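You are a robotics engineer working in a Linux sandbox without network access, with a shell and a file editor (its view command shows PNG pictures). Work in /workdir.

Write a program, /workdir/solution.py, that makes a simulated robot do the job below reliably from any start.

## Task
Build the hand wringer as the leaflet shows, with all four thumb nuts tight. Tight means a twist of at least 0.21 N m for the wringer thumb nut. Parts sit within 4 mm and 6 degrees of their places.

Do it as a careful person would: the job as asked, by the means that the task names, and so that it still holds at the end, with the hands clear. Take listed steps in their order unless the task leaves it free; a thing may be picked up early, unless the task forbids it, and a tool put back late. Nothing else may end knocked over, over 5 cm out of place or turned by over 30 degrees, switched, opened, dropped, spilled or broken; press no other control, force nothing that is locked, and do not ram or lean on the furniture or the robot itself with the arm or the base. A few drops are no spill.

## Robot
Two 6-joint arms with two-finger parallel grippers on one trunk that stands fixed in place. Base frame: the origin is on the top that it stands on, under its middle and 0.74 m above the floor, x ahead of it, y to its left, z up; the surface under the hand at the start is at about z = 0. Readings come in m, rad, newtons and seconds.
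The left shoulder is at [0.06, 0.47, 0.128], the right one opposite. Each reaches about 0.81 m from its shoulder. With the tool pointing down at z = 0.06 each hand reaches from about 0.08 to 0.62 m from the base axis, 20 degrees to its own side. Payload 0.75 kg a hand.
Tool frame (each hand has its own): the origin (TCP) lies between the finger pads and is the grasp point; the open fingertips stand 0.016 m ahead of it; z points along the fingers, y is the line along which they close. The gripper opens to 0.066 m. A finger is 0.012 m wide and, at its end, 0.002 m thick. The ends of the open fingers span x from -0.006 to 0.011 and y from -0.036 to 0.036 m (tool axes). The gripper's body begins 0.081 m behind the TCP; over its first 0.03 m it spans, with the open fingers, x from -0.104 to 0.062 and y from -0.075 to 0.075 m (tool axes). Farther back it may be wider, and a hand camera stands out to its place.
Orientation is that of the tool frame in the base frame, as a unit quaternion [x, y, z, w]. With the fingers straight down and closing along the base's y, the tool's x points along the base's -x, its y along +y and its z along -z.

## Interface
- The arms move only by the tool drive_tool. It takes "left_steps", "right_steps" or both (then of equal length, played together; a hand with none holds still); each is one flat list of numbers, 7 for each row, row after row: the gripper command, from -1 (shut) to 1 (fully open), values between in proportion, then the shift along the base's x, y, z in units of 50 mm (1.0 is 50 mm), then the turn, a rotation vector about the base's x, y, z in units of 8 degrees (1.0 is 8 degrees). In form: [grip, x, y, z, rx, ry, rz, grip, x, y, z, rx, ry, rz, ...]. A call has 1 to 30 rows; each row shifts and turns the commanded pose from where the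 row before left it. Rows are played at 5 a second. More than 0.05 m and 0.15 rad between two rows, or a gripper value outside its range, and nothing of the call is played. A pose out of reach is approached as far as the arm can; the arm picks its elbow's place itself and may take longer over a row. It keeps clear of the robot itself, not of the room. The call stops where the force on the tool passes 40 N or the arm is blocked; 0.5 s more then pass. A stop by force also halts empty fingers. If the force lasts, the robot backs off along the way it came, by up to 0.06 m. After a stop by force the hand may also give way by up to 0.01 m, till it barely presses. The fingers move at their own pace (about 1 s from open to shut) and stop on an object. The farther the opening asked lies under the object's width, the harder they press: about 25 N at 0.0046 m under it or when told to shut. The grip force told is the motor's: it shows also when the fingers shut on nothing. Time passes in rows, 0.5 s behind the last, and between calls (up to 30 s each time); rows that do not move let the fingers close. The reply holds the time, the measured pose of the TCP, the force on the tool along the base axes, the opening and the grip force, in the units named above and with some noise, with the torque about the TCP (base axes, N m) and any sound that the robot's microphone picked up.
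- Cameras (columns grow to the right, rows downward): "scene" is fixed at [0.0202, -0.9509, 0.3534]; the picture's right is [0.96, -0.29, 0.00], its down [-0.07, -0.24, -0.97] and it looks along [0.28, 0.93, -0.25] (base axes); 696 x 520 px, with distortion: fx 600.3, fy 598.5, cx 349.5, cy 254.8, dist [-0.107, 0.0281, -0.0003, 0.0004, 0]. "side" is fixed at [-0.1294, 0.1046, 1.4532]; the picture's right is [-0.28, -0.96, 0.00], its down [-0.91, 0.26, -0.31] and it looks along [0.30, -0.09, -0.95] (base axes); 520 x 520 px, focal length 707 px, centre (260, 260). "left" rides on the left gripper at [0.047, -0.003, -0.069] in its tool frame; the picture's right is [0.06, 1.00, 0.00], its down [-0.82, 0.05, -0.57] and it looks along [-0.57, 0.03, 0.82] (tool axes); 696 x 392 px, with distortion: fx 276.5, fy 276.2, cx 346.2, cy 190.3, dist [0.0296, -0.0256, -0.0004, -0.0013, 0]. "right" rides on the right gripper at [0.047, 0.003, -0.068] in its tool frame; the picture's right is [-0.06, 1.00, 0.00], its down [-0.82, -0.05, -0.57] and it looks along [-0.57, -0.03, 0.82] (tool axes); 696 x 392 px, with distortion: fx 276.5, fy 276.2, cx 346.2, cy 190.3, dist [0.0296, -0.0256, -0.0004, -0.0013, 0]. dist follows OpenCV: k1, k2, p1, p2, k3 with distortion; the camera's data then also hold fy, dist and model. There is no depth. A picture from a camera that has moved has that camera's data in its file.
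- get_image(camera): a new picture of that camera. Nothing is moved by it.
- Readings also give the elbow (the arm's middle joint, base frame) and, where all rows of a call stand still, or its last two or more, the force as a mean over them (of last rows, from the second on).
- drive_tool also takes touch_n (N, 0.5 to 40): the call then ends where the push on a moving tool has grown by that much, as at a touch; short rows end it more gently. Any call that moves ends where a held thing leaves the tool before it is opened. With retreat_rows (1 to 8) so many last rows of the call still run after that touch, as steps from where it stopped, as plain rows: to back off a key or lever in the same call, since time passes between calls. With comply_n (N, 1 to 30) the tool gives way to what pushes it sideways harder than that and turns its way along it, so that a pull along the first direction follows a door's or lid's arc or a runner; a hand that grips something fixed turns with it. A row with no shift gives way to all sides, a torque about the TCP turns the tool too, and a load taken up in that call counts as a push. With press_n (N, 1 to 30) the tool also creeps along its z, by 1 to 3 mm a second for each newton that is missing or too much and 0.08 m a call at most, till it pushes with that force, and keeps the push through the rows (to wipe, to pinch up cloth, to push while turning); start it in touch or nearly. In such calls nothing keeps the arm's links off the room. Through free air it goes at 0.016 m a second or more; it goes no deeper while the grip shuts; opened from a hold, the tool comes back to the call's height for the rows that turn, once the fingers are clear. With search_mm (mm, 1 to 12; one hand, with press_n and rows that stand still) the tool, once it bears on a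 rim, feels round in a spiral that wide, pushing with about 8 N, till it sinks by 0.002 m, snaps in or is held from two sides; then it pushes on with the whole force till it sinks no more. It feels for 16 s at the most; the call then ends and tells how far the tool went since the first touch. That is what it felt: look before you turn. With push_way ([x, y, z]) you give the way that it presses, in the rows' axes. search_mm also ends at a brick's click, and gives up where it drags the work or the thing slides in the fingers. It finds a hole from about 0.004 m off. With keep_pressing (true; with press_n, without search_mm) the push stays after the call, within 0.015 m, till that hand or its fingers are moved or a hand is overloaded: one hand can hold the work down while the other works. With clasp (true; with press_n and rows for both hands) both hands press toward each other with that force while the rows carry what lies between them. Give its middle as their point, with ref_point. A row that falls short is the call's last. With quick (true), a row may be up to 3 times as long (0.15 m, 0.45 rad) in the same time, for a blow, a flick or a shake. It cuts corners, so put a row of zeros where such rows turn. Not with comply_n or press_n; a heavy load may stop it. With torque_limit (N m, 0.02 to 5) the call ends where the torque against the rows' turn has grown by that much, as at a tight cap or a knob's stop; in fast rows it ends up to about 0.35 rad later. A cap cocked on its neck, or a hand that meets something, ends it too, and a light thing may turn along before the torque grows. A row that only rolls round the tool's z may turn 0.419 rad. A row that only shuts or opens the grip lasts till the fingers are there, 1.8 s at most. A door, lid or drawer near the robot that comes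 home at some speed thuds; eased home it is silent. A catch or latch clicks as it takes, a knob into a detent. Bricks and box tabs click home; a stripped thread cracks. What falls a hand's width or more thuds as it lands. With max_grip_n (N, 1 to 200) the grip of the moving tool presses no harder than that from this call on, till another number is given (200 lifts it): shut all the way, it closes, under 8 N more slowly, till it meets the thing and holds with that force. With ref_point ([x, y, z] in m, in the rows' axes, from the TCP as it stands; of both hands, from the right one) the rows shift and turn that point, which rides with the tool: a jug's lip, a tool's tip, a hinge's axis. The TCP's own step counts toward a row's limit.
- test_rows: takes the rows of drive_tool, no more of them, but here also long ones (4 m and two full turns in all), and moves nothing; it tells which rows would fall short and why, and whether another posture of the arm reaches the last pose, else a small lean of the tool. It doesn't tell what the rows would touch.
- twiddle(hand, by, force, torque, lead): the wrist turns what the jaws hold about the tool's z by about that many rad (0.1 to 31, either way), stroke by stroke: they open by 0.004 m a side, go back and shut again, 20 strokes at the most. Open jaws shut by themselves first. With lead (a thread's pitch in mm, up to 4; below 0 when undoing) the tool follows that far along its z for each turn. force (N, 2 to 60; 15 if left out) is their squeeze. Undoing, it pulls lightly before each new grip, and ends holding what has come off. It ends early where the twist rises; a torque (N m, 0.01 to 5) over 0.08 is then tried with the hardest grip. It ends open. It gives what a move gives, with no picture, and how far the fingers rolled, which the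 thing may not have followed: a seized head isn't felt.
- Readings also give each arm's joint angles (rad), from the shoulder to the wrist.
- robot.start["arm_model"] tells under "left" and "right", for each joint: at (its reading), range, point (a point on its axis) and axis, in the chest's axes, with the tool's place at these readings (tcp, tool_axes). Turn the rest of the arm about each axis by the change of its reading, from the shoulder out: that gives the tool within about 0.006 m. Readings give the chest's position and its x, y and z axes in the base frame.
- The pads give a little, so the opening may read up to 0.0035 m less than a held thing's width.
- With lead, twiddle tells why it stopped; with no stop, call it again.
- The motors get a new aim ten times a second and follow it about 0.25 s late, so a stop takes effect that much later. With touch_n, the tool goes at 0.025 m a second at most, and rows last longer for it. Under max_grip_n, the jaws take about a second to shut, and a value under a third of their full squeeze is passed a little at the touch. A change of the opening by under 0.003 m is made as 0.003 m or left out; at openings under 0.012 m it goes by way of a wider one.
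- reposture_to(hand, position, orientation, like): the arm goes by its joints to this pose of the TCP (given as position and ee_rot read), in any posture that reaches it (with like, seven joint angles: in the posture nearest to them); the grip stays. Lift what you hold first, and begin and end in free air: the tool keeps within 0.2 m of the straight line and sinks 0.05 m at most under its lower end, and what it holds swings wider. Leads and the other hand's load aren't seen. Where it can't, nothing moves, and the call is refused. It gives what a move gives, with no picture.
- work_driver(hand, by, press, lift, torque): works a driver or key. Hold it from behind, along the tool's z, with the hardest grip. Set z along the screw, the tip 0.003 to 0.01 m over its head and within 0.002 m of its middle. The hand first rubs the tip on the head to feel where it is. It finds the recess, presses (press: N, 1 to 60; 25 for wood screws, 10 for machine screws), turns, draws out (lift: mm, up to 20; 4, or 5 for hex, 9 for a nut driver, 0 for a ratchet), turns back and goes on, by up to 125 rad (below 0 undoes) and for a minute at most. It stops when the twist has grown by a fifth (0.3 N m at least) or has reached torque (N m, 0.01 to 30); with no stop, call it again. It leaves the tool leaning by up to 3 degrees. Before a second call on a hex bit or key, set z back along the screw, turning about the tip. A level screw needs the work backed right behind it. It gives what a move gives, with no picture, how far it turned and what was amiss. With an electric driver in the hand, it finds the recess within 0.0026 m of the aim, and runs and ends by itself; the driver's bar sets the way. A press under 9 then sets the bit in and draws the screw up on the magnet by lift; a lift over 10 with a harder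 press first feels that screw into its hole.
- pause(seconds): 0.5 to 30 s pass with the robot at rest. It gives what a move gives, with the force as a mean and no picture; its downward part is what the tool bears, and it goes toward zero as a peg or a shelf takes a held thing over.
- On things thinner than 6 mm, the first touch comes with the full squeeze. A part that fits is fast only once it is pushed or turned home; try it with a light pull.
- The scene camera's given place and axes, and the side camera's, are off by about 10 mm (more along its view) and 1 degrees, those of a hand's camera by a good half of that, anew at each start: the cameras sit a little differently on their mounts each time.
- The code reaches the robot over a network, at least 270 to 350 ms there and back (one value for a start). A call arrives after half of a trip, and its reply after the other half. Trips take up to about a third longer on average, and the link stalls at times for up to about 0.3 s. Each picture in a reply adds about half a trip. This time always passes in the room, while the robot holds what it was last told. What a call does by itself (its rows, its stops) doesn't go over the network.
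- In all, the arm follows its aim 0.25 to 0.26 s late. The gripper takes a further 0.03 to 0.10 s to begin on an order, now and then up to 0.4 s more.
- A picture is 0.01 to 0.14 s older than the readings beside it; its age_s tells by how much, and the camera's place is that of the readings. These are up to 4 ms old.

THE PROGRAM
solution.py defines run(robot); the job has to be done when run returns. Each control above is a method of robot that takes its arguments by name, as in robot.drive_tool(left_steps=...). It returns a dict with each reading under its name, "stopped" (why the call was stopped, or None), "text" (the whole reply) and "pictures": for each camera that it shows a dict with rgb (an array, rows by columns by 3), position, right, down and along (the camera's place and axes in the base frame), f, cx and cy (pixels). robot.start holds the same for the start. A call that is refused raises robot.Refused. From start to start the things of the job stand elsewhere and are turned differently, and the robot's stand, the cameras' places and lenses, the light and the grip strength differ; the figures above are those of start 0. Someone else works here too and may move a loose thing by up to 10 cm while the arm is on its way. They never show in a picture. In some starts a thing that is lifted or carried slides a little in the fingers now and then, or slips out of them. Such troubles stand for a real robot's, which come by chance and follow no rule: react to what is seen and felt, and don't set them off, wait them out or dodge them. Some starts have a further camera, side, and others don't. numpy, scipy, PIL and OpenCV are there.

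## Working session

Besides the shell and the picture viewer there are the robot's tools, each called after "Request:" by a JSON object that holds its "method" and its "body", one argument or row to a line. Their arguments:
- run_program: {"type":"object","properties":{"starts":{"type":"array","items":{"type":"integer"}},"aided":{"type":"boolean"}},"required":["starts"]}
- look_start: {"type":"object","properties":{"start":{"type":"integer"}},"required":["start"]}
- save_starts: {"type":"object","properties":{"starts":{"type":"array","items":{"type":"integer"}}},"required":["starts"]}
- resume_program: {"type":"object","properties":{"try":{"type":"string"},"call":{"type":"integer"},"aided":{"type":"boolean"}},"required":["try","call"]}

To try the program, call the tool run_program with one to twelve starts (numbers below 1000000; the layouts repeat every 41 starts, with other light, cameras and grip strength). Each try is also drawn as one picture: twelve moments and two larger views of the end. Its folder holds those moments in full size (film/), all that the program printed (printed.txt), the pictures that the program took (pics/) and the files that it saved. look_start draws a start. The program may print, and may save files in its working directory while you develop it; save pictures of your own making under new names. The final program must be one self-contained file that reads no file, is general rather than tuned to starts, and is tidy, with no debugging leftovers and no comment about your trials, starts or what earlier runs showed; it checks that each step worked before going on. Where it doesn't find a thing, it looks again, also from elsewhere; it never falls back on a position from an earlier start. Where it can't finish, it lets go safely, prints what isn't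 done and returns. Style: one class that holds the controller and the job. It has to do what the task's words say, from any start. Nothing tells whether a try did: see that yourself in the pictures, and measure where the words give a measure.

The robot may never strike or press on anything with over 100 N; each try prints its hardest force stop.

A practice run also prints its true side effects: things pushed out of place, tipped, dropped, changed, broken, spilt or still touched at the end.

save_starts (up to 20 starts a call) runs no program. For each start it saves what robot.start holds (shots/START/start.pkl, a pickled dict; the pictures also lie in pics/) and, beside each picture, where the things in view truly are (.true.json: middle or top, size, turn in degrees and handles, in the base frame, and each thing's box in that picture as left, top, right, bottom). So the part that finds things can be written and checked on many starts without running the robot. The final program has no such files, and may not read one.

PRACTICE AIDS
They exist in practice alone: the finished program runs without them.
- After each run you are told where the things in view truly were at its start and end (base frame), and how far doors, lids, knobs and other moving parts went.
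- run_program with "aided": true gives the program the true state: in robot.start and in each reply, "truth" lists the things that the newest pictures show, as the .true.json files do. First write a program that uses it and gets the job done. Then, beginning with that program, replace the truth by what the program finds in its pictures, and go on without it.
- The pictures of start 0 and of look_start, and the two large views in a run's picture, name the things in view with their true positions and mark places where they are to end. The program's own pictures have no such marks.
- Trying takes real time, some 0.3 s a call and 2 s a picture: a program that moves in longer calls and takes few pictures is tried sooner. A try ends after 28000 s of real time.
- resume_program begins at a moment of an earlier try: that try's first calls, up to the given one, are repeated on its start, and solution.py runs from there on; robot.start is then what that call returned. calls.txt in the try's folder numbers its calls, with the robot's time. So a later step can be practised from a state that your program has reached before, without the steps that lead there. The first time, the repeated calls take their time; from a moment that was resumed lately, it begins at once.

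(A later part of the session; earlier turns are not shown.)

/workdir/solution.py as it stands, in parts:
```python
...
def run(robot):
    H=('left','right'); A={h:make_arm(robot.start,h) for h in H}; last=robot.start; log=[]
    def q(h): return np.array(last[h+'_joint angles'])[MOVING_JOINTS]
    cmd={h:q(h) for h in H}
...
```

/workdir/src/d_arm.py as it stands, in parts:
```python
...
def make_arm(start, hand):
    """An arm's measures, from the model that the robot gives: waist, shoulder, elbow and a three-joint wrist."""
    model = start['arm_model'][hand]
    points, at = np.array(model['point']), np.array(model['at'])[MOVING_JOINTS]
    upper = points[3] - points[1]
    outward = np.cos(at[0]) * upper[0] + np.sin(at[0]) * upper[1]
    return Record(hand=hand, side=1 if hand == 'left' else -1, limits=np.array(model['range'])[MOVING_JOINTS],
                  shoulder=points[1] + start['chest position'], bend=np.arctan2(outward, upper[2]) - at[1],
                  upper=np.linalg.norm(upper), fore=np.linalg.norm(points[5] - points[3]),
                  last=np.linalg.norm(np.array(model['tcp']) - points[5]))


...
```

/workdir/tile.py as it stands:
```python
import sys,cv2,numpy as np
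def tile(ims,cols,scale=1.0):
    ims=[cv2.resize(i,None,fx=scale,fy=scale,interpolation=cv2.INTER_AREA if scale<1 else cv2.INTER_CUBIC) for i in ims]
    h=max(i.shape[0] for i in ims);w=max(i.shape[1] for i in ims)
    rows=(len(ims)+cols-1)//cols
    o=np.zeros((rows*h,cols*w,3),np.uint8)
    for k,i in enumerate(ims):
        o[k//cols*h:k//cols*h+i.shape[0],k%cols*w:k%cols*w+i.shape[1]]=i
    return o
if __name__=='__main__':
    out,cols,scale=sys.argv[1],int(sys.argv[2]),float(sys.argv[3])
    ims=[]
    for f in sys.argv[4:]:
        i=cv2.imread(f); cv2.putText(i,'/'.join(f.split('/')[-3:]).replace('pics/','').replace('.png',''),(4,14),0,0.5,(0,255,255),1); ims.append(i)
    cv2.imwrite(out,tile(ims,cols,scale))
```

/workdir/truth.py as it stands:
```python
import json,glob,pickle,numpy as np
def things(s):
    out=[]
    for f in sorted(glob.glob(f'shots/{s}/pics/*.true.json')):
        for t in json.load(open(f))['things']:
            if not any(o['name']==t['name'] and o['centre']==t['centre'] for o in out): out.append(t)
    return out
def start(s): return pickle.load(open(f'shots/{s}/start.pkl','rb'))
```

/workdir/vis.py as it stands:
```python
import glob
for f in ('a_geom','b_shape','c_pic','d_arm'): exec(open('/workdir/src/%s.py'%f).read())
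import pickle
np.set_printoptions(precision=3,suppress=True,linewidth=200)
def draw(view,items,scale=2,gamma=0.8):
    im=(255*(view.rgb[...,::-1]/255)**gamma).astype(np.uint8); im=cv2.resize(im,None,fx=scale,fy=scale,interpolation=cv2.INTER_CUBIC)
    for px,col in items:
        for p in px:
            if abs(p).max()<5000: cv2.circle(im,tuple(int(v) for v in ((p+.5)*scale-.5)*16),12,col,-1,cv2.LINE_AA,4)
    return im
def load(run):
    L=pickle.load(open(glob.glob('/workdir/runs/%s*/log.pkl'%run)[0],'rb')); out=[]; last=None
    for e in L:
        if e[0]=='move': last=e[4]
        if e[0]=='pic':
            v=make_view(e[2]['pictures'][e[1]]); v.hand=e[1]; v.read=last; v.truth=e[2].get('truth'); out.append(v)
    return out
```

Request:
{"method": "run_program", "body": {
  "starts": [0,1,2,3]
}}

```text
start 0: the program crashed; ended at 0 s after 0 calls; force stops 0; side effects: none; picture: runs/006_start0/film.png
truly, at the start (base frame, m): drip pan middle [0.216, 0.039, 0.018], turned -96.0 degrees; drive roller middle [0.327, 0.277, 0.05], turned -90.0 degrees; pressure roller middle [0.247, 0.29, 0.05], turned -90.0 degrees; tall bearing block middle [0.417, -0.246, 0.029], turned 103.0 degrees; short bearing block middle [0.234, -0.159, 0.019], turned 29.0 degrees; tall bearing block middle [0.407, -0.161, 0.029], turned -85.0 degrees; short bearing block middle [0.518, -0.366, 0.018], turned 108.0 degrees; wringer yoke middle [0.529, 0.318, 0.018], turned -2.0 degrees; rubber buffer middle [0.362, -0.373, 0.019], turned -178.0 degrees; rubber buffer middle [0.502, -0.183, 0.019], turned 0.0 degrees; rubber buffer middle [0.302, -0.207, 0.019], turned -171.0 degrees; rubber buffer middle [0.264, -0.424, 0.019], turned -24.0 degrees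; wringer thumb nut middle [0.19, -0.235, 0.017], turned 61.0 degrees; wringer thumb nut middle [0.191, -0.332, 0.017], turned 12.0 degrees; wringer thumb nut middle [0.228, -0.086, 0.017], turned 82.0 degrees; wringer thumb nut middle [0.427, -0.427, 0.017], turned 118.0 degrees
truly, at the end (base frame, m): drip pan middle [0.216, 0.039, 0.018], turned -96.0 degrees; drive roller middle [0.327, 0.277, 0.05], turned -90.0 degrees; pressure roller middle [0.247, 0.29, 0.05], turned -90.0 degrees; tall bearing block middle [0.417, -0.246, 0.029], turned 103.0 degrees; short bearing block middle [0.234, -0.159, 0.019], turned 29.0 degrees; tall bearing block middle [0.407, -0.161, 0.029], turned -85.0 degrees; short bearing block middle [0.518, -0.366, 0.018], turned 108.0 degrees; wringer yoke middle [0.529, 0.318, 0.018], turned -2.0 degrees; rubber buffer middle [0.362, -0.373, 0.019], turned -178.0 degrees; rubber buffer middle [0.502, -0.183, 0.019], turned 0.0 degrees; rubber buffer middle [0.302, -0.207, 0.019], turned -171.0 degrees; rubber buffer middle [0.264, -0.424, 0.019], turned -24.0 degrees; wringer thumb nut middle [0.19, -0.235, 0.017], turned 61.0 degrees; wringer thumb nut middle [0.191, -0.332, 0.017], turned 12.0 degrees; wringer thumb nut middle [0.228, -0.086, 0.017], turned 82.0 degrees; wringer thumb nut middle [0.427, -0.427, 0.017], turned 118.0 degrees
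Traceback (most recent call last):
  File "solution.py", line 21, in run
    go({h:J(h,.40,.20,.24) for h in H},'to',2)
          ~^^^^^^^^^^^^^^^
  File "solution.py", line 19, in J
    sg=A[h].side; j,m=joints_for(A[h],frame((x,y*sg,z),ori(-yaw*sg,pitch,-roll*sg))); assert m>0,(x,y,z,m); return j
                                                                                             ^^^
AssertionError: (0.4, 0.2, 0.24, np.float64(-0.8600780888677391))

start 1: the program crashed; ended at 121 s after 63 calls; force stops 0; side effects: none; picture: runs/006_start1/film.png
truly, at the start (base frame, m): drip pan middle [0.179, -0.005, 0.017], turned -38.0 degrees; drive roller middle [0.327, 0.277, 0.05], turned -90.0 degrees; pressure roller middle [0.247, 0.29, 0.05], turned -90.0 degrees; tall bearing block middle [0.532, -0.335, 0.027], turned 132.0 degrees; short bearing block middle [0.267, -0.209, 0.019], turned 60.0 degrees; tall bearing block middle [0.445, -0.339, 0.029], turned 29.0 degrees; short bearing block middle [0.339, -0.435, 0.018], turned 38.0 degrees; wringer yoke middle [0.493, 0.354, 0.019], turned 37.0 degrees; rubber buffer middle [0.402, -0.407, 0.019], turned -81.0 degrees; rubber buffer middle [0.3, -0.305, 0.019], turned 15.0 degrees; rubber buffer middle [0.454, -0.15, 0.019], turned -3.0 degrees; rubber buffer middle [0.431, -0.196, 0.019], turned -29.0 degrees; wringer thumb nut middle [0.2, -0.318, 0.017], turned 158.0 degrees; wringer thumb nut middle [0.213, -0.149, 0.017], turned -121.0 degrees; wringer thumb nut middle [0.367, -0.178, 0.017], turned -177.0 degrees; wringer thumb nut middle [0.466, -0.44, 0.009], turned 113.0 degrees
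truly, at the end (base frame, m): drip pan middle [0.179, -0.005, 0.017], turned -38.0 degrees; drive roller middle [0.327, 0.277, 0.05], turned -90.0 degrees; pressure roller middle [0.247, 0.29, 0.05], turned -90.0 degrees; tall bearing block middle [0.532, -0.335, 0.027], turned 132.0 degrees; short bearing block middle [0.267, -0.209, 0.019], turned 60.0 degrees; tall bearing block middle [0.445, -0.339, 0.029], turned 29.0 degrees; short bearing block middle [0.339, -0.435, 0.018], turned 38.0 degrees; wringer yoke middle [0.493, 0.354, 0.019], turned 37.0 degrees; rubber buffer middle [0.402, -0.407, 0.019], turned -81.0 degrees; rubber buffer middle [0.3, -0.305, 0.019], turned 15.0 degrees; rubber buffer middle [0.454, -0.15, 0.019], turned -3.0 degrees; rubber buffer middle [0.431, -0.196, 0.019], turned -29.0 degrees; wringer thumb nut middle [0.2, -0.318, 0.017], turned 158.0 degrees; wringer thumb nut middle [0.213, -0.149, 0.017], turned -121.0 degrees; wringer thumb nut middle [0.367, -0.178, 0.017], turned -177.0 degrees; wringer thumb nut middle [0.466, -0.44, 0.009], turned 113.0 degrees
Traceback (most recent call last):
  File "solution.py", line 34, in run
    go({h:cmd[h]+sg*.04 for h in H},'small',1,n=(1,2,4)[k])
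    ~~^^^^^^^^^^^^^^^^^^^^^^^^^^^^^^^^^^^^^^^^^^^^^^^^^^^^^
  File "solution.py", line 15, in go
    for i in range(0,n+hold,30): last=robot.drive_tool(**{h+'_steps':[float(x) for r in rows[h][i:i+30] for x in r] for h in rows})
                                      ~~~~~~~~~~~~~~~~^^^^^^^^^^^^^^^^^^^^^^^^^^^^^^^^^^^^^^^^^^^^^^^^^^^^^^^^^^^^^^^^^^^^^^^^^^^^^
Refused: row 1 steps farther than a row can; nothing moved

start 2: the program crashed; ended at 118 s after 63 calls; force stops 0; side effects: none; picture: runs/006_start2/film.png
truly, at the start (base frame, m): drip pan middle [0.218, 0.026, 0.018], turned 61.0 degrees; drive roller middle [0.327, 0.327, 0.05], turned -90.0 degrees; pressure roller middle [0.247, 0.34, 0.05], turned -90.0 degrees; tall bearing block middle [0.527, -0.24, 0.028], turned 82.0 degrees; short bearing block middle [0.336, -0.387, 0.018], turned -171.0 degrees; tall bearing block middle [0.436, -0.109, 0.029], turned -98.0 degrees; short bearing block middle [0.39, -0.291, 0.019], turned -178.0 degrees; wringer yoke middle [0.445, 0.401, 0.019], turned 84.0 degrees; rubber buffer middle [0.358, -0.117, 0.019], turned 6.0 degrees; rubber buffer middle [0.448, -0.362, 0.019], turned -147.0 degrees; rubber buffer middle [0.376, -0.173, 0.019], turned -175.0 degrees; rubber buffer middle [0.195, -0.345, 0.019], turned 135.0 degrees; wringer thumb nut middle [0.192, -0.183, 0.017], turned -107.0 degrees; wringer thumb nut middle [0.266, -0.357, 0.017], turned 120.0 degrees; wringer thumb nut middle [0.284, -0.11, 0.017], turned -104.0 degrees; wringer thumb nut middle [0.435, -0.263, 0.017], turned 148.0 degrees
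truly, at the end (base frame, m): drip pan middle [0.218, 0.026, 0.018], turned 61.0 degrees; drive roller middle [0.327, 0.327, 0.05], turned -90.0 degrees; pressure roller middle [0.247, 0.34, 0.05], turned -90.0 degrees; tall bearing block middle [0.527, -0.24, 0.028], turned 82.0 degrees; short bearing block middle [0.336, -0.387, 0.018], turned -171.0 degrees; tall bearing block middle [0.436, -0.109, 0.029], turned -98.0 degrees; short bearing block middle [0.39, -0.291, 0.019], turned -178.0 degrees; wringer yoke middle [0.445, 0.401, 0.019], turned 84.0 degrees; rubber buffer middle [0.358, -0.117, 0.019], turned 6.0 degrees; rubber buffer middle [0.448, -0.362, 0.019], turned -147.0 degrees; rubber buffer middle [0.376, -0.173, 0.019], turned -175.0 degrees; rubber buffer middle [0.195, -0.345, 0.019], turned 135.0 degrees; wringer thumb nut middle [0.192, -0.183, 0.017], turned -107.0 degrees; wringer thumb nut middle [0.266, -0.357, 0.017], turned 120.0 degrees; wringer thumb nut middle [0.284, -0.11, 0.017], turned -104.0 degrees; wringer thumb nut middle [0.435, -0.263, 0.017], turned 148.0 degrees
Traceback (most recent call last):
  File "solution.py", line 34, in run
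    go({h:cmd[h]+sg*.04 for h in H},'small',1,n=(1,2,4)[k])
    ~~^^^^^^^^^^^^^^^^^^^^^^^^^^^^^^^^^^^^^^^^^^^^^^^^^^^^^
  File "solution.py", line 15, in go
    for i in range(0,n+hold,30): last=robot.drive_tool(**{h+'_steps':[float(x) for r in rows[h][i:i+30] for x in r] for h in rows})
                                      ~~~~~~~~~~~~~~~~^^^^^^^^^^^^^^^^^^^^^^^^^^^^^^^^^^^^^^^^^^^^^^^^^^^^^^^^^^^^^^^^^^^^^^^^^^^^^
Refused: row 1 steps farther than a row can; nothing moved

start 3: the program crashed; ended at 124 s after 63 calls; force stops 0; side effects: none; picture: runs/006_start3/film.png
truly, at the start (base frame, m): drip pan middle [0.229, 0.029, 0.018], turned -169.0 degrees; drive roller middle [0.327, 0.277, 0.05], turned -90.0 degrees; pressure roller middle [0.247, 0.29, 0.05], turned -90.0 degrees; tall bearing block middle [0.468, -0.171, 0.029], turned 148.0 degrees; short bearing block middle [0.257, -0.126, 0.019], turned 72.0 degrees; tall bearing block middle [0.422, -0.444, 0.027], turned 157.0 degrees; short bearing block middle [0.414, -0.329, 0.019], turned 74.0 degrees; wringer yoke middle [0.469, 0.377, 0.019], turned -114.0 degrees; rubber buffer middle [0.455, -0.277, 0.019], turned -31.0 degrees; rubber buffer middle [0.345, -0.381, 0.019], turned -95.0 degrees; rubber buffer middle [0.387, -0.155, 0.019], turned 121.0 degrees; rubber buffer middle [0.19, -0.176, 0.019], turned 152.0 degrees; wringer thumb nut middle [0.18, -0.115, 0.012], turned 44.0 degrees; wringer thumb nut middle [0.222, -0.236, 0.017], turned 82.0 degrees; wringer thumb nut middle [0.517, -0.248, 0.017], turned -107.0 degrees; wringer thumb nut middle [0.265, -0.255, 0.017], turned -179.0 degrees
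truly, at the end (base frame, m): drip pan middle [0.229, 0.029, 0.018], turned -169.0 degrees; drive roller middle [0.327, 0.277, 0.05], turned -90.0 degrees; pressure roller middle [0.247, 0.29, 0.05], turned -90.0 degrees; tall bearing block middle [0.468, -0.171, 0.029], turned 148.0 degrees; short bearing block middle [0.257, -0.126, 0.019], turned 72.0 degrees; tall bearing block middle [0.422, -0.444, 0.027], turned 157.0 degrees; short bearing block middle [0.414, -0.329, 0.019], turned 74.0 degrees; wringer yoke middle [0.469, 0.377, 0.019], turned -114.0 degrees; rubber buffer middle [0.455, -0.277, 0.019], turned -31.0 degrees; rubber buffer middle [0.345, -0.381, 0.019], turned -95.0 degrees; rubber buffer middle [0.387, -0.155, 0.019], turned 121.0 degrees; rubber buffer middle [0.19, -0.176, 0.019], turned 152.0 degrees; wringer thumb nut middle [0.18, -0.115, 0.012], turned 44.0 degrees; wringer thumb nut middle [0.222, -0.236, 0.017], turned 82.0 degrees; wringer thumb nut middle [0.517, -0.248, 0.017], turned -107.0 degrees; wringer thumb nut middle [0.265, -0.255, 0.017], turned -179.0 degrees
Traceback (most recent call last):
  File "solution.py", line 34, in run
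    go({h:cmd[h]+sg*.04 for h in H},'small',1,n=(1,2,4)[k])
    ~~^^^^^^^^^^^^^^^^^^^^^^^^^^^^^^^^^^^^^^^^^^^^^^^^^^^^^
  File "solution.py", line 15, in go
    for i in range(0,n+hold,30): last=robot.drive_tool(**{h+'_steps':[float(x) for r in rows[h][i:i+30] for x in r] for h in rows})
                                      ~~~~~~~~~~~~~~~~^^^^^^^^^^^^^^^^^^^^^^^^^^^^^^^^^^^^^^^^^^^^^^^^^^^^^^^^^^^^^^^^^^^^^^^^^^^^^
Refused: row 1 steps farther than a row can; nothing moved
```

```bash
cd /workdir && python - <<'E'
from vis import *
from truth import start
for s in (0,2):
  st=start(s); m=st['arm_model']['left']
  print(st['left_joint angles'],st['left_position'],st['chest position'])
  for k in m: print(k,m[k])
for s in range(40):
  st=start(s); print(s,[(st['arm_model'][h]['axis'][0][2],round(st['arm_model'][h]['at'][0],2),round(st['arm_model'][h]['at'][4],2),round(st['arm_model'][h]['at'][6],2)) for h in('left','right')],end=' | ')
E
```

```text
[1.119, 0.827, 0.0, 0.251, 0.002, 2.091, 1.11] [0.2871, 0.0022, 0.2296] [0.0001, 0.0002, 0.1279]
at [1.11823, 0.82711, 0.0, 0.2508, 0.0014, 2.09125, 1.10951]
range [[-3.05433, 3.05433], [-1.81514, 1.22173], [0.0, 0.0], [0.03491, 3.10669], [-3.05433, 3.05433], [-1.8326, 2.19911], [-3.05433, 3.05433]]
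point [[0.06, 0.47, -0.048], [0.06, 0.47, 0.0], [0.06, 0.47, 0.0], [0.1742, 0.2352, 0.1593], [0.2512, 0.0767, 0.2539], [0.2897, -0.0025, 0.3012], [0.2883, 0.0, 0.1965]]
axis [[0.0, 0.0, -1.0], [0.8993, 0.4372, 0.0], [0.0, 0.0, 0.0], [0.8993, 0.4372, 0.0], [-0.3852, 0.7923, -0.4731], [0.8996, 0.4366, -0.0013], [0.0132, -0.0242, 0.9996]]
slides [False, False, False, False, False, False, False]
tcp [0.2872, 0.0023, 0.1016]
tool_axes [[-0.9999, 0.0085, 0.0126], [0.0088, 0.9997, 0.0241], [-0.0124, 0.0242, -0.9996]]
[-0.005, -0.037, 0.0, 1.382, 0.002, 1.819, -0.005] [0.397, 0.4717, 0.2978] [-0.0, -0.0, 0.1279]
at [-0.00593, -0.03718, 0.0, 1.38195, 0.0014, 1.81811, -0.00541]
range [[-3.05433, 3.05433], [-1.81514, 1.22173], [0.0, 0.0], [0.03491, 3.10669], [-3.05433, 3.05433], [-1.8326, 2.19911], [-3.05433, 3.05433]]
point [[0.06, 0.47, -0.048], [0.06, 0.47, 0.0], [0.06, 0.47, 0.0], [0.1083, 0.4703, 0.302], [0.3032, 0.4714, 0.3469], [0.4007, 0.472, 0.3693], [0.3985, 0.4718, 0.2646]]
axis [[0.0, 0.0, -1.0], [-0.0059, 1.0, 0.0], [0.0, 0.0, 0.0], [-0.0059, 1.0, 0.0], [-0.9745, -0.0057, -0.2242], [-0.0056, 1.0, -0.0014], [0.0212, 0.0015, 0.9998]]
slides [False, False, False, False, False, False, False]
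tcp [0.3965, 0.4717, 0.1696]
tool_axes [[-0.9998, -0.0009, 0.0204], [-0.001, 1.0, -0.0015], [-0.0204, -0.0015, -0.9998]]
0 [(-1.0, 1.12, 0.0, 1.11), (1.0, 0.35, -0.0, 0.35)] | 1 [(-1.0, -0.0, 0.0, -0.01), (1.0, 0.62, 0.0, 0.62)] | 2 [(-1.0, -0.01, 0.0, -0.01), (1.0, 0.64, -0.0, 0.63)] | 3 [(-1.0, -0.0, -0.0, -0.01), (1.0, 0.3, -0.0, 0.31)] | 4 [(-1.0, -0.01, 0.0, -0.01), (1.0, 0.62, -0.0, 0.62)] | 5 [(-1.0, -0.0, 0.0, -0.01), (1.0, 0.42, -0.0, 0.41)] | 6 [(-1.0, -0.0, 0.0, -0.01), (1.0, 0.2, -0.0, 0.2)] | 7 [(-1.0, 0.0, -0.0, 0.0), (1.0, 0.02, 0.0, 0.02)] | 8 [(-1.0, 0.0, -0.0, -0.01), (1.0, 0.31, -0.0, 0.31)] | 9 [(-1.0, 1.12, 0.0, 1.11), (1.0, 0.2, -0.0, 0.2)] | 10 [(-1.0, 0.0, -0.0, -0.01), (1.0, 0.0, -0.0, 0.0)] | 11 [(-1.0, 0.01, -0.0, -0.01), (1.0, 0.34, -0.0, 0.33)] | 12 [(-1.0, 0.0, -0.0, 0.0), (1.0, -0.07, -0.0, -0.07)] | 13 [(-1.0, 0.0, -0.0, -0.0), (1.0, 0.05, -0.0, 0.05)] | 14 [(-1.0, 0.01, -0.0, 0.0), (1.0, 0.32, 0.0, 0.32)] | 15 [(-1.0, -0.0, 0.0, -0.01), (1.0, 0.06, 0.0, 0.06)] | 16 [(-1.0, 0.0, -0.0, 0.01), (1.0, 0.29, -0.0, 0.29)] | 17 [(-1.0, 0.0, -0.0, -0.0), (1.0, 0.51, 0.0, 0.51)] | 18 [(-1.0, -0.0, 0.0, -0.01), (1.0, 0.08, -0.0, 0.08)] | 19 [(-1.0, 0.0, -0.0, 0.0), (1.0, 0.05, -0.0, 0.05)] | 20 [(-1.0, 0.01, -0.0, 0.0), (1.0, 0.3, -0.0, 0.3)] | 21 [(-1.0, 0.0, -0.0, -0.01), (1.0, 0.43, 0.0, 0.43)] | 22 [(-1.0, 0.0, -0.0, 0.0), (1.0, 0.47, -0.0, 0.46)] | 23 [(-1.0, 0.0, -0.0, -0.01), (1.0, 0.14, -0.0, 0.14)] | 24 [(-1.0, -0.0, 0.0, -0.01), (1.0, 0.25, -0.0, 0.25)] | 25 [(-1.0, -0.0, -0.0, -0.01), (1.0, 0.62, 0.0, 0.63)] | 26 [(-1.0, 0.0, -0.0, 0.0), (1.0, 0.47, 0.0, 0.47)] | 27 [(-1.0, 0.0, -0.0, -0.0), (1.0, 0.05, -0.0, 0.05)] | 28 [(-1.0, 0.01, -0.0, 0.0), (1.0, 0.62, 0.0, 0.62)] | 29 [(-1.0, 0.0, -0.0, -0.0), (1.0, 0.07, -0.0, 0.07)] | 30 [(-1.0,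 0.0, -0.0, 0.0), (1.0, 0.19, -0.0, 0.19)] | 31 [(-1.0, 0.01, -0.0, -0.0), (1.0, 0.52, 0.0, 0.51)] | 32 [(-1.0, 0.0, -0.0, -0.0), (1.0, 0.06, -0.0, 0.06)] | 33 [(-1.0, -0.0, -0.0, -0.01), (1.0, 0.21, -0.0, 0.21)] | 34 [(-1.0, 0.0, -0.0, -0.01), (1.0, 0.49, -0.0, 0.49)] | 35 [(-1.0, 0.0, -0.0, -0.01), (1.0, 0.4, -0.0, 0.4)] | 36 [(-1.0, 1.1, 0.0, 1.09), (1.0, 0.36, -0.0, 0.35)] | 37 [(-1.0, 0.0, -0.0, -0.01), (1.0, 0.21, -0.0, 0.21)] | 38 [(-1.0, 1.11, 0.0, 1.1), (1.0, 0.22, -0.0, 0.22)] | 39 [(-1.0, 0.96, 0.0, 0.95), (1.0, 0.4, -0.0, 0.4)] | 
```

```bash
cd /workdir && python - <<'E'
s=open('src/d_arm.py').read()
s=s.replace('''    points, at = np.array(model['point']), np.array(model['at'])[MOVING_JOINTS]
''','''    mirror = model['axis'][0][2]
    signs = np.array([mirror, 1, 1, mirror, 1, mirror])
    points, at = np.array(model['point']), signs * np.array(model['at'])[MOVING_JOINTS]
''').replace("limits=np.array(model['range'])[MOVING_JOINTS],\n                  shoulder","signs=signs,\n                  limits=np.array(model['range'])[MOVING_JOINTS],\n                  shoulder")
open('src/d_arm.py','w').write(s)
s=open('solution.py').read()
s=s.replace("return np.array(last[h+'_joint angles'])[MOVING_JOINTS]","return A[h].signs*np.array(last[h+'_joint angles'])[MOVING_JOINTS]").replace("n=(1,2,4)[k]","n=(2,3,6)[k]")
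open('solution.py','w').write(s)
E
```

```text
(no output)
```

Request:
{"method": "run_program", "body": {
  "starts": [0,1,2]
}}

```text
start 0: the program ran to its end; ended at 187 s after 87 calls; force stops 0; side effects: none; picture: runs/007_start0/film.png
truly, at the start (base frame, m): drip pan middle [0.216, 0.039, 0.018], turned -96.0 degrees; drive roller middle [0.327, 0.277, 0.05], turned -90.0 degrees; pressure roller middle [0.247, 0.29, 0.05], turned -90.0 degrees; tall bearing block middle [0.417, -0.246, 0.029], turned 103.0 degrees; short bearing block middle [0.234, -0.159, 0.019], turned 29.0 degrees; tall bearing block middle [0.407, -0.161, 0.029], turned -85.0 degrees; short bearing block middle [0.518, -0.366, 0.018], turned 108.0 degrees; wringer yoke middle [0.529, 0.318, 0.018], turned -2.0 degrees; rubber buffer middle [0.362, -0.373, 0.019], turned -178.0 degrees; rubber buffer middle [0.502, -0.183, 0.019], turned 0.0 degrees; rubber buffer middle [0.302, -0.207, 0.019], turned -171.0 degrees; rubber buffer middle [0.264, -0.424, 0.019], turned -24.0 degrees; wringer thumb nut middle [0.19, -0.235, 0.017], turned 61.0 degrees; wringer thumb nut middle [0.191, -0.332, 0.017], turned 12.0 degrees; wringer thumb nut middle [0.228, -0.086, 0.017], turned 82.0 degrees; wringer thumb nut middle [0.427, -0.427, 0.017], turned 118.0 degrees
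truly, at the end (base frame, m): drip pan middle [0.216, 0.039, 0.018], turned -96.0 degrees; drive roller middle [0.327, 0.277, 0.05], turned -90.0 degrees; pressure roller middle [0.247, 0.29, 0.05], turned -90.0 degrees; tall bearing block middle [0.417, -0.246, 0.029], turned 103.0 degrees; short bearing block middle [0.234, -0.159, 0.019], turned 29.0 degrees; tall bearing block middle [0.407, -0.161, 0.029], turned -85.0 degrees; short bearing block middle [0.518, -0.366, 0.018], turned 108.0 degrees; wringer yoke middle [0.529, 0.318, 0.018], turned -2.0 degrees; rubber buffer middle [0.362, -0.373, 0.019], turned -178.0 degrees; rubber buffer middle [0.502, -0.183, 0.019], turned 0.0 degrees; rubber buffer middle [0.302, -0.207, 0.019], turned -171.0 degrees; rubber buffer middle [0.264, -0.424, 0.019], turned -24.0 degrees; wringer thumb nut middle [0.19, -0.235, 0.017], turned 61.0 degrees; wringer thumb nut middle [0.191, -0.332, 0.017], turned 12.0 degrees; wringer thumb nut middle [0.228, -0.086, 0.017], turned 82.0 degrees; wringer thumb nut middle [0.427, -0.427, 0.017], turned 118.0 degrees
[-0.556 -0.044  2.278 -2.255  1.453  2.402] -0.055046942303808244
[-0.607 -0.217  1.885 -0.908  1.023  1.278] 0.7729315198089579

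start 1: the program ran to its end; ended at 184 s after 87 calls; force stops 0; side effects: none; picture: runs/007_start1/film.png
truly, at the start (base frame, m): drip pan middle [0.179, -0.005, 0.017], turned -38.0 degrees; drive roller middle [0.327, 0.277, 0.05], turned -90.0 degrees; pressure roller middle [0.247, 0.29, 0.05], turned -90.0 degrees; tall bearing block middle [0.532, -0.335, 0.027], turned 132.0 degrees; short bearing block middle [0.267, -0.209, 0.019], turned 60.0 degrees; tall bearing block middle [0.445, -0.339, 0.029], turned 29.0 degrees; short bearing block middle [0.339, -0.435, 0.018], turned 38.0 degrees; wringer yoke middle [0.493, 0.354, 0.019], turned 37.0 degrees; rubber buffer middle [0.402, -0.407, 0.019], turned -81.0 degrees; rubber buffer middle [0.3, -0.305, 0.019], turned 15.0 degrees; rubber buffer middle [0.454, -0.15, 0.019], turned -3.0 degrees; rubber buffer middle [0.431, -0.196, 0.019], turned -29.0 degrees; wringer thumb nut middle [0.2, -0.318, 0.017], turned 158.0 degrees; wringer thumb nut middle [0.213, -0.149, 0.017], turned -121.0 degrees; wringer thumb nut middle [0.367, -0.178, 0.017], turned -177.0 degrees; wringer thumb nut middle [0.466, -0.44, 0.009], turned 113.0 degrees
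truly, at the end (base frame, m): drip pan middle [0.179, -0.005, 0.017], turned -38.0 degrees; drive roller middle [0.327, 0.277, 0.05], turned -90.0 degrees; pressure roller middle [0.247, 0.29, 0.05], turned -90.0 degrees; tall bearing block middle [0.532, -0.335, 0.027], turned 132.0 degrees; short bearing block middle [0.267, -0.209, 0.019], turned 60.0 degrees; tall bearing block middle [0.445, -0.339, 0.029], turned 29.0 degrees; short bearing block middle [0.339, -0.435, 0.018], turned 38.0 degrees; wringer yoke middle [0.493, 0.354, 0.019], turned 37.0 degrees; rubber buffer middle [0.402, -0.407, 0.019], turned -81.0 degrees; rubber buffer middle [0.3, -0.305, 0.019], turned 15.0 degrees; rubber buffer middle [0.454, -0.15, 0.019], turned -3.0 degrees; rubber buffer middle [0.431, -0.196, 0.019], turned -29.0 degrees; wringer thumb nut middle [0.2, -0.318, 0.017], turned 158.0 degrees; wringer thumb nut middle [0.213, -0.149, 0.017], turned -121.0 degrees; wringer thumb nut middle [0.367, -0.178, 0.017], turned -177.0 degrees; wringer thumb nut middle [0.466, -0.44, 0.009], turned 113.0 degrees
[-0.556 -0.045  2.279 -2.255  1.454  2.403] -0.05479053220523067
[-0.607 -0.217  1.886 -0.908  1.023  1.279] 0.7730515299323075

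start 2: the program ran to its end; ended at 179 s after 87 calls; force stops 0; side effects: none; picture: runs/007_start2/film.png
truly, at the start (base frame, m): drip pan middle [0.218, 0.026, 0.018], turned 61.0 degrees; drive roller middle [0.327, 0.327, 0.05], turned -90.0 degrees; pressure roller middle [0.247, 0.34, 0.05], turned -90.0 degrees; tall bearing block middle [0.527, -0.24, 0.028], turned 82.0 degrees; short bearing block middle [0.336, -0.387, 0.018], turned -171.0 degrees; tall bearing block middle [0.436, -0.109, 0.029], turned -98.0 degrees; short bearing block middle [0.39, -0.291, 0.019], turned -178.0 degrees; wringer yoke middle [0.445, 0.401, 0.019], turned 84.0 degrees; rubber buffer middle [0.358, -0.117, 0.019], turned 6.0 degrees; rubber buffer middle [0.448, -0.362, 0.019], turned -147.0 degrees; rubber buffer middle [0.376, -0.173, 0.019], turned -175.0 degrees; rubber buffer middle [0.195, -0.345, 0.019], turned 135.0 degrees; wringer thumb nut middle [0.192, -0.183, 0.017], turned -107.0 degrees; wringer thumb nut middle [0.266, -0.357, 0.017], turned 120.0 degrees; wringer thumb nut middle [0.284, -0.11, 0.017], turned -104.0 degrees; wringer thumb nut middle [0.435, -0.263, 0.017], turned 148.0 degrees
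truly, at the end (base frame, m): drip pan middle [0.218, 0.026, 0.018], turned 61.0 degrees; drive roller middle [0.327, 0.327, 0.05], turned -90.0 degrees; pressure roller middle [0.247, 0.34, 0.05], turned -90.0 degrees; tall bearing block middle [0.527, -0.24, 0.028], turned 82.0 degrees; short bearing block middle [0.336, -0.387, 0.018], turned -171.0 degrees; tall bearing block middle [0.436, -0.109, 0.029], turned -98.0 degrees; short bearing block middle [0.39, -0.291, 0.019], turned -178.0 degrees; wringer yoke middle [0.445, 0.401, 0.019], turned 84.0 degrees; rubber buffer middle [0.358, -0.117, 0.019], turned 6.0 degrees; rubber buffer middle [0.448, -0.362, 0.019], turned -147.0 degrees; rubber buffer middle [0.376, -0.173, 0.019], turned -175.0 degrees; rubber buffer middle [0.195, -0.345, 0.019], turned 135.0 degrees; wringer thumb nut middle [0.192, -0.183, 0.017], turned -107.0 degrees; wringer thumb nut middle [0.266, -0.357, 0.017], turned 120.0 degrees; wringer thumb nut middle [0.284, -0.11, 0.017], turned -104.0 degrees; wringer thumb nut middle [0.435, -0.263, 0.017], turned 148.0 degrees
[-0.556 -0.045  2.279 -2.254  1.454  2.402] -0.05437640582995673
[-0.606 -0.217  1.885 -0.908  1.024  1.279] 0.7738040509563828
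```

```bash
cd /workdir && python - <<'E'
from vis import *
import matplotlib
E
python - <<'E'
import os; os.chdir('/workdir')
import sys; sys.path.insert(0,'.')
from vis import *
np.set_printoptions(precision=1)
L=pickle.load(open('runs/007_start1/log.pkl','rb'))
q0=L[1][2]['right'][1]
for tag,t,D,st in L[:42]:
    c,q,p,F,T=D['right']
    print(tag,t,((c-q)*1e3),((q-q0)*1e3).round().astype(int),np.array(p)*1e3,F)
E
python tile.py v/a.png 3 0.9 runs/007_start1/pics/0[7-9]*_left.png runs/007_start1/pics/08*scene.png
```

```text
start 0.0 [0. 0. 0. 0. 0. 0.] [ -41 -482  157    0  329  -40] [ 272.6 -318.   360.5] [0.0, 0.2, -0.1]
to 3.2 [ 10.1   4.4 -19.5  -2.    1.7  13.1] [0 0 0 0 0 0] [ 399.7 -205.5  236. ] [-6.8, -6.3, -4.0]
pause 5.0 [ 10.1   4.4 -19.5  -2.    1.7  13.1] [0 0 0 0 0 0] [ 399.9 -205.2  236.1] [-6.5, -7.2, -3.8]
pause 7.9 [ 10.1   2.4 -18.5  -2.    1.7  13.1] [ 0  2 -1  0  0  0] [ 400.  -204.7  236.2] [-4.9, -5.2, -4.6]
pause 12.8 [  8.1   2.4 -16.5  -2.    1.7  13.1] [ 2  2 -3  0  0  0] [ 400.2 -204.2  236.4] [-4.1, -4.0, -2.5]
pause 21.6 [  8.1   1.4 -12.5  -2.    1.7  13.1] [ 2  3 -7  0  0  0] [ 400.2 -203.6  236.5] [-2.5, -2.8, -0.8]
stair1 22.7 [  5.1   5.4 -14.5   2.    8.7  10.1] [ 9  3 -1  0 -3  7] [ 398.4 -201.5  235.5] [-1.6, -0.9, -0.1]
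stair1 23.8 [  5.1   9.4 -11.5   3.   10.7   4.1] [13  3  0  3 -1 17] [ 397.  -200.1  234.7] [0.6, -0.3, 3.6]
stair1 24.9 [  8.1   9.4 -11.5   2.   11.7   4.1] [14  7  4  8  2 21] [ 394.6 -199.3  232.2] [0.8, -0.3, 3.1]
stair1 26.3 [  5.1   8.4 -14.5   4.   13.7   3.1] [21 12 11 10  4 26] [ 391.5 -197.2  228.5] [1.8, 1.1, 3.0]
stair1 27.3 [  9.1   7.4 -10.5   3.   12.7   5.1] [21 17 11 15  9 28] [ 390.4 -196.7  225.9] [1.1, -0.4, 2.2]
stair1 28.6 [  4.1  11.4 -16.5   5.   14.7   4.1] [30 17 21 17 11 33] [ 386.4 -195.2  222.5] [-0.8, -0.1, 1.2]
stair1 29.7 [  6.1   6.4 -14.5   2.    8.7   4.1] [32 26 23 24 21 37] [ 383.7 -194.1  218.6] [-3.1, -2.5, -1.8]
stair1 30.8 [  7.1   8.4 -10.5   1.   10.7   7.1] [35 28 23 29 23 38] [ 382.  -192.7  217.9] [1.3, -0.7, 3.1]
stair-1 31.9 [  3.1   1.4 -14.5  -2.    1.7   3.1] [35 31 23 28 28 38] [ 381.3 -193.2  216. ] [-5.2, -4.2, -2.4]
stair-1 33.0 [ -0.9  -2.6 -18.5   3.    7.7  -0.9] [35 31 23 19 18 38] [ 384.  -193.2  216. ] [-0.3, -1.4, -1.2]
stair-1 34.1 [ -4.9  -6.6 -22.5   3.   10.7  -4.9] [35 31 23 15 11 38] [ 385.4 -192.8  215.9] [-0.5, 0.3, -1.6]
stair-1 35.3 [ -7.9 -10.6 -19.5   2.    4.7  -7.9] [34 31 16 12 13 37] [ 387.5 -193.   217.9] [-4.1, -1.0, -3.4]
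stair-1 36.4 [ -4.9 -14.6 -21.5  -2.    4.7  -4.9] [27 31 14 12  9 30] [ 390.6 -195.5  218.3] [0.3, 1.0, -3.1]
stair-1 37.4 [ -6.9 -16.6 -24.5  -1.    5.7  -6.9] [25 29 13  7  4 28] [ 392.4 -196.3  219.5] [0.2, 0.5, -3.6]
stair-1 38.5 [ -6.9 -17.6 -21.5   1.    3.7  -6.9] [21 26  6  1  2 24] [ 394.8 -197.2  223.3] [-0.4, 0.8, -2.5]
stair-1 39.6 [ -7.9 -17.6 -19.5   2.    2.7  -5.9] [18 22  0 -4 -1 19] [ 397.3 -198.4  226.2] [0.3, 1.2, -3.5]
stair-1 40.7 [ -4.9 -16.6 -20.5  -2.    5.7  -4.9] [11 17 -3 -4 -8 14] [ 400.3 -199.8  229.6] [2.6, 2.2, -2.8]
stair-1 41.7 [ -6.9 -19.6 -19.5  -5.    3.7  -6.9] [  9  16  -8  -5 -10  12] [ 402.2 -200.4  231.8] [-0.2, 0.5, -2.7]
stair-1 42.8 [ -5.9 -16.6 -21.5  -3.    8.7  -3.9] [  4   9 -10 -11 -19   5] [ 405.2 -201.7  235.7] [3.3, 3.2, -1.2]
stair-1 43.9 [ -7.9 -18.6 -18.5   1.    4.7  -5.9] [  2   7 -17 -19 -19   3] [ 407.4 -203.   238.3] [-1.6, 0.3, -3.8]
stair-1 44.9 [ -8.9 -18.6 -15.5   1.    1.7  -4.9] [ -1   3 -24 -23 -20  -2] [ 409.9 -204.3  241.8] [-0.1, 0.2, -4.3]
stair-1 46.0 [ -6.9 -21.6 -15.5  -1.    1.7  -3.9] [ -7   2 -28 -25 -24  -7] [ 412.2 -205.7  243.7] [-0.6, 0.8, -4.0]
stair1 47.1 [ -2.9 -15.6 -11.5   1.    7.7   0.1] [ -7   0 -28 -23 -26  -7] [ 411.9 -205.4  244.6] [3.0, 3.8, 0.6]
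stair1 48.2 [  1.1 -11.6  -9.5   5.    7.7   4.1] [ -7   0 -26 -23 -22  -7] [ 411.3 -205.8  244.4] [5.8, 3.5, 2.4]
stair1 49.2 [  5.1  -7.6 -10.5   2.    8.7   6.1] [ -7   0 -21 -16 -19  -5] [ 409.  -205.8  243. ] [3.7, 2.5, 1.8]
stair1 50.4 [  3.1  -1.6 -17.5   4.   13.7   5.1] [ -1  -2 -10 -14 -20   0] [ 406.4 -204.5  239.6] [2.3, 1.9, 1.4]
stair1 51.6 [  6.1   2.4 -13.5   1.   11.7   7.1] [  0  -2 -10  -7 -14   2] [ 403.7 -203.3  239.6] [1.4, 0.5, 1.8]
stair1 52.7 [  6.1   6.4 -11.5   2.   11.7   8.1] [  4  -2  -8  -4 -10   5] [ 401.7 -202.   239.2] [2.1, 0.6, 2.6]
stair1 53.8 [  3.1   8.4 -15.5   6.   13.7   7.1] [11  0  0 -4 -8 10] [ 398.4 -201.3  236. ] [1.6, 0.5, 4.2]
stair1 54.9 [  5.1   3.4 -13.5   3.    5.7   7.1] [13  9  2  3  4 14] [ 396.  -200.6  231.6] [-1.3, -2.8, -0.8]
stair1 56.0 [ 6.1  6.4 -9.5  5.   7.7  9.1] [16 10  2  5  6 16] [ 394.6 -199.2  231.6] [-1.6, -1.1, 1.4]
stair1 57.0 [  6.1   4.4 -10.5   2.    6.7   8.1] [20 16  7 12 11 21] [ 391.7 -198.   227.2] [-2.6, -2.3, -0.3]
pause 58.9 [  5.1   4.4 -10.5   2.    4.7   6.1] [21 16  7 12 13 23] [ 391.5 -197.9  227. ] [-2.4, -2.4, 0.4]
pause 61.7 [  5.1   3.4 -10.5   2.    4.7   6.1] [21 17  7 12 13 23] [ 391.4 -197.7  226.8] [-2.0, -1.3, -1.0]
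pause 66.6 [  5.1   3.4 -10.5   2.    4.7   6.1] [21 17  7 12 13 23] [ 391.1 -197.4  226.3] [-1.0, -2.2, -0.1]
big 70.7 [-12.8  -3.8  -9.8  13.4   0.2  -2.1] [  11 -454  695  -79 -219 1023] [ 298.  -300.   196.2] [5.9, 3.8, 2.7]Traceback (most recent call last):
  File "<stdin>", line 2, in <module>
ModuleNotFoundError: No module named 'matplotlib'
[ WARN:0@0.011] global loadsave.cpp:275 findDecoder imread_('runs/007_start1/pics/0[7-9]*_left.png'): can't open/read file: check file path/integrity
[ WARN:0@0.012] global loadsave.cpp:275 findDecoder imread_('runs/007_start1/pics/08*scene.png'): can't open/read file: check file path/integrity
Traceback (most recent call last):
  File "/workdir/tile.py", line 15, in <module>
    cv2.imwrite(out,tile(ims,cols,scale))
                    ~~~~^^^^^^^^^^^^^^^^
  File "/workdir/tile.py", line 3, in tile
    ims=[cv2.resize(i,None,fx=scale,fy=scale,interpolation=cv2.INTER_AREA if scale<1 else cv2.INTER_CUBIC) for i in ims]
         ~~~~~~~~~~^^^^^^^^^^^^^^^^^^^^^^^^^^^^^^^^^^^^^^^^^^^^^^^^^^^^^^^^^^^^^^^^^^^^^^^^^^^^^^^^^^^^^^^
cv2.error: OpenCV(4.12.0) /io/opencv/modules/imgproc/src/resize.cpp:4208: error: (-215:Assertion failed) !ssize.empty() in function 'resize'
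```

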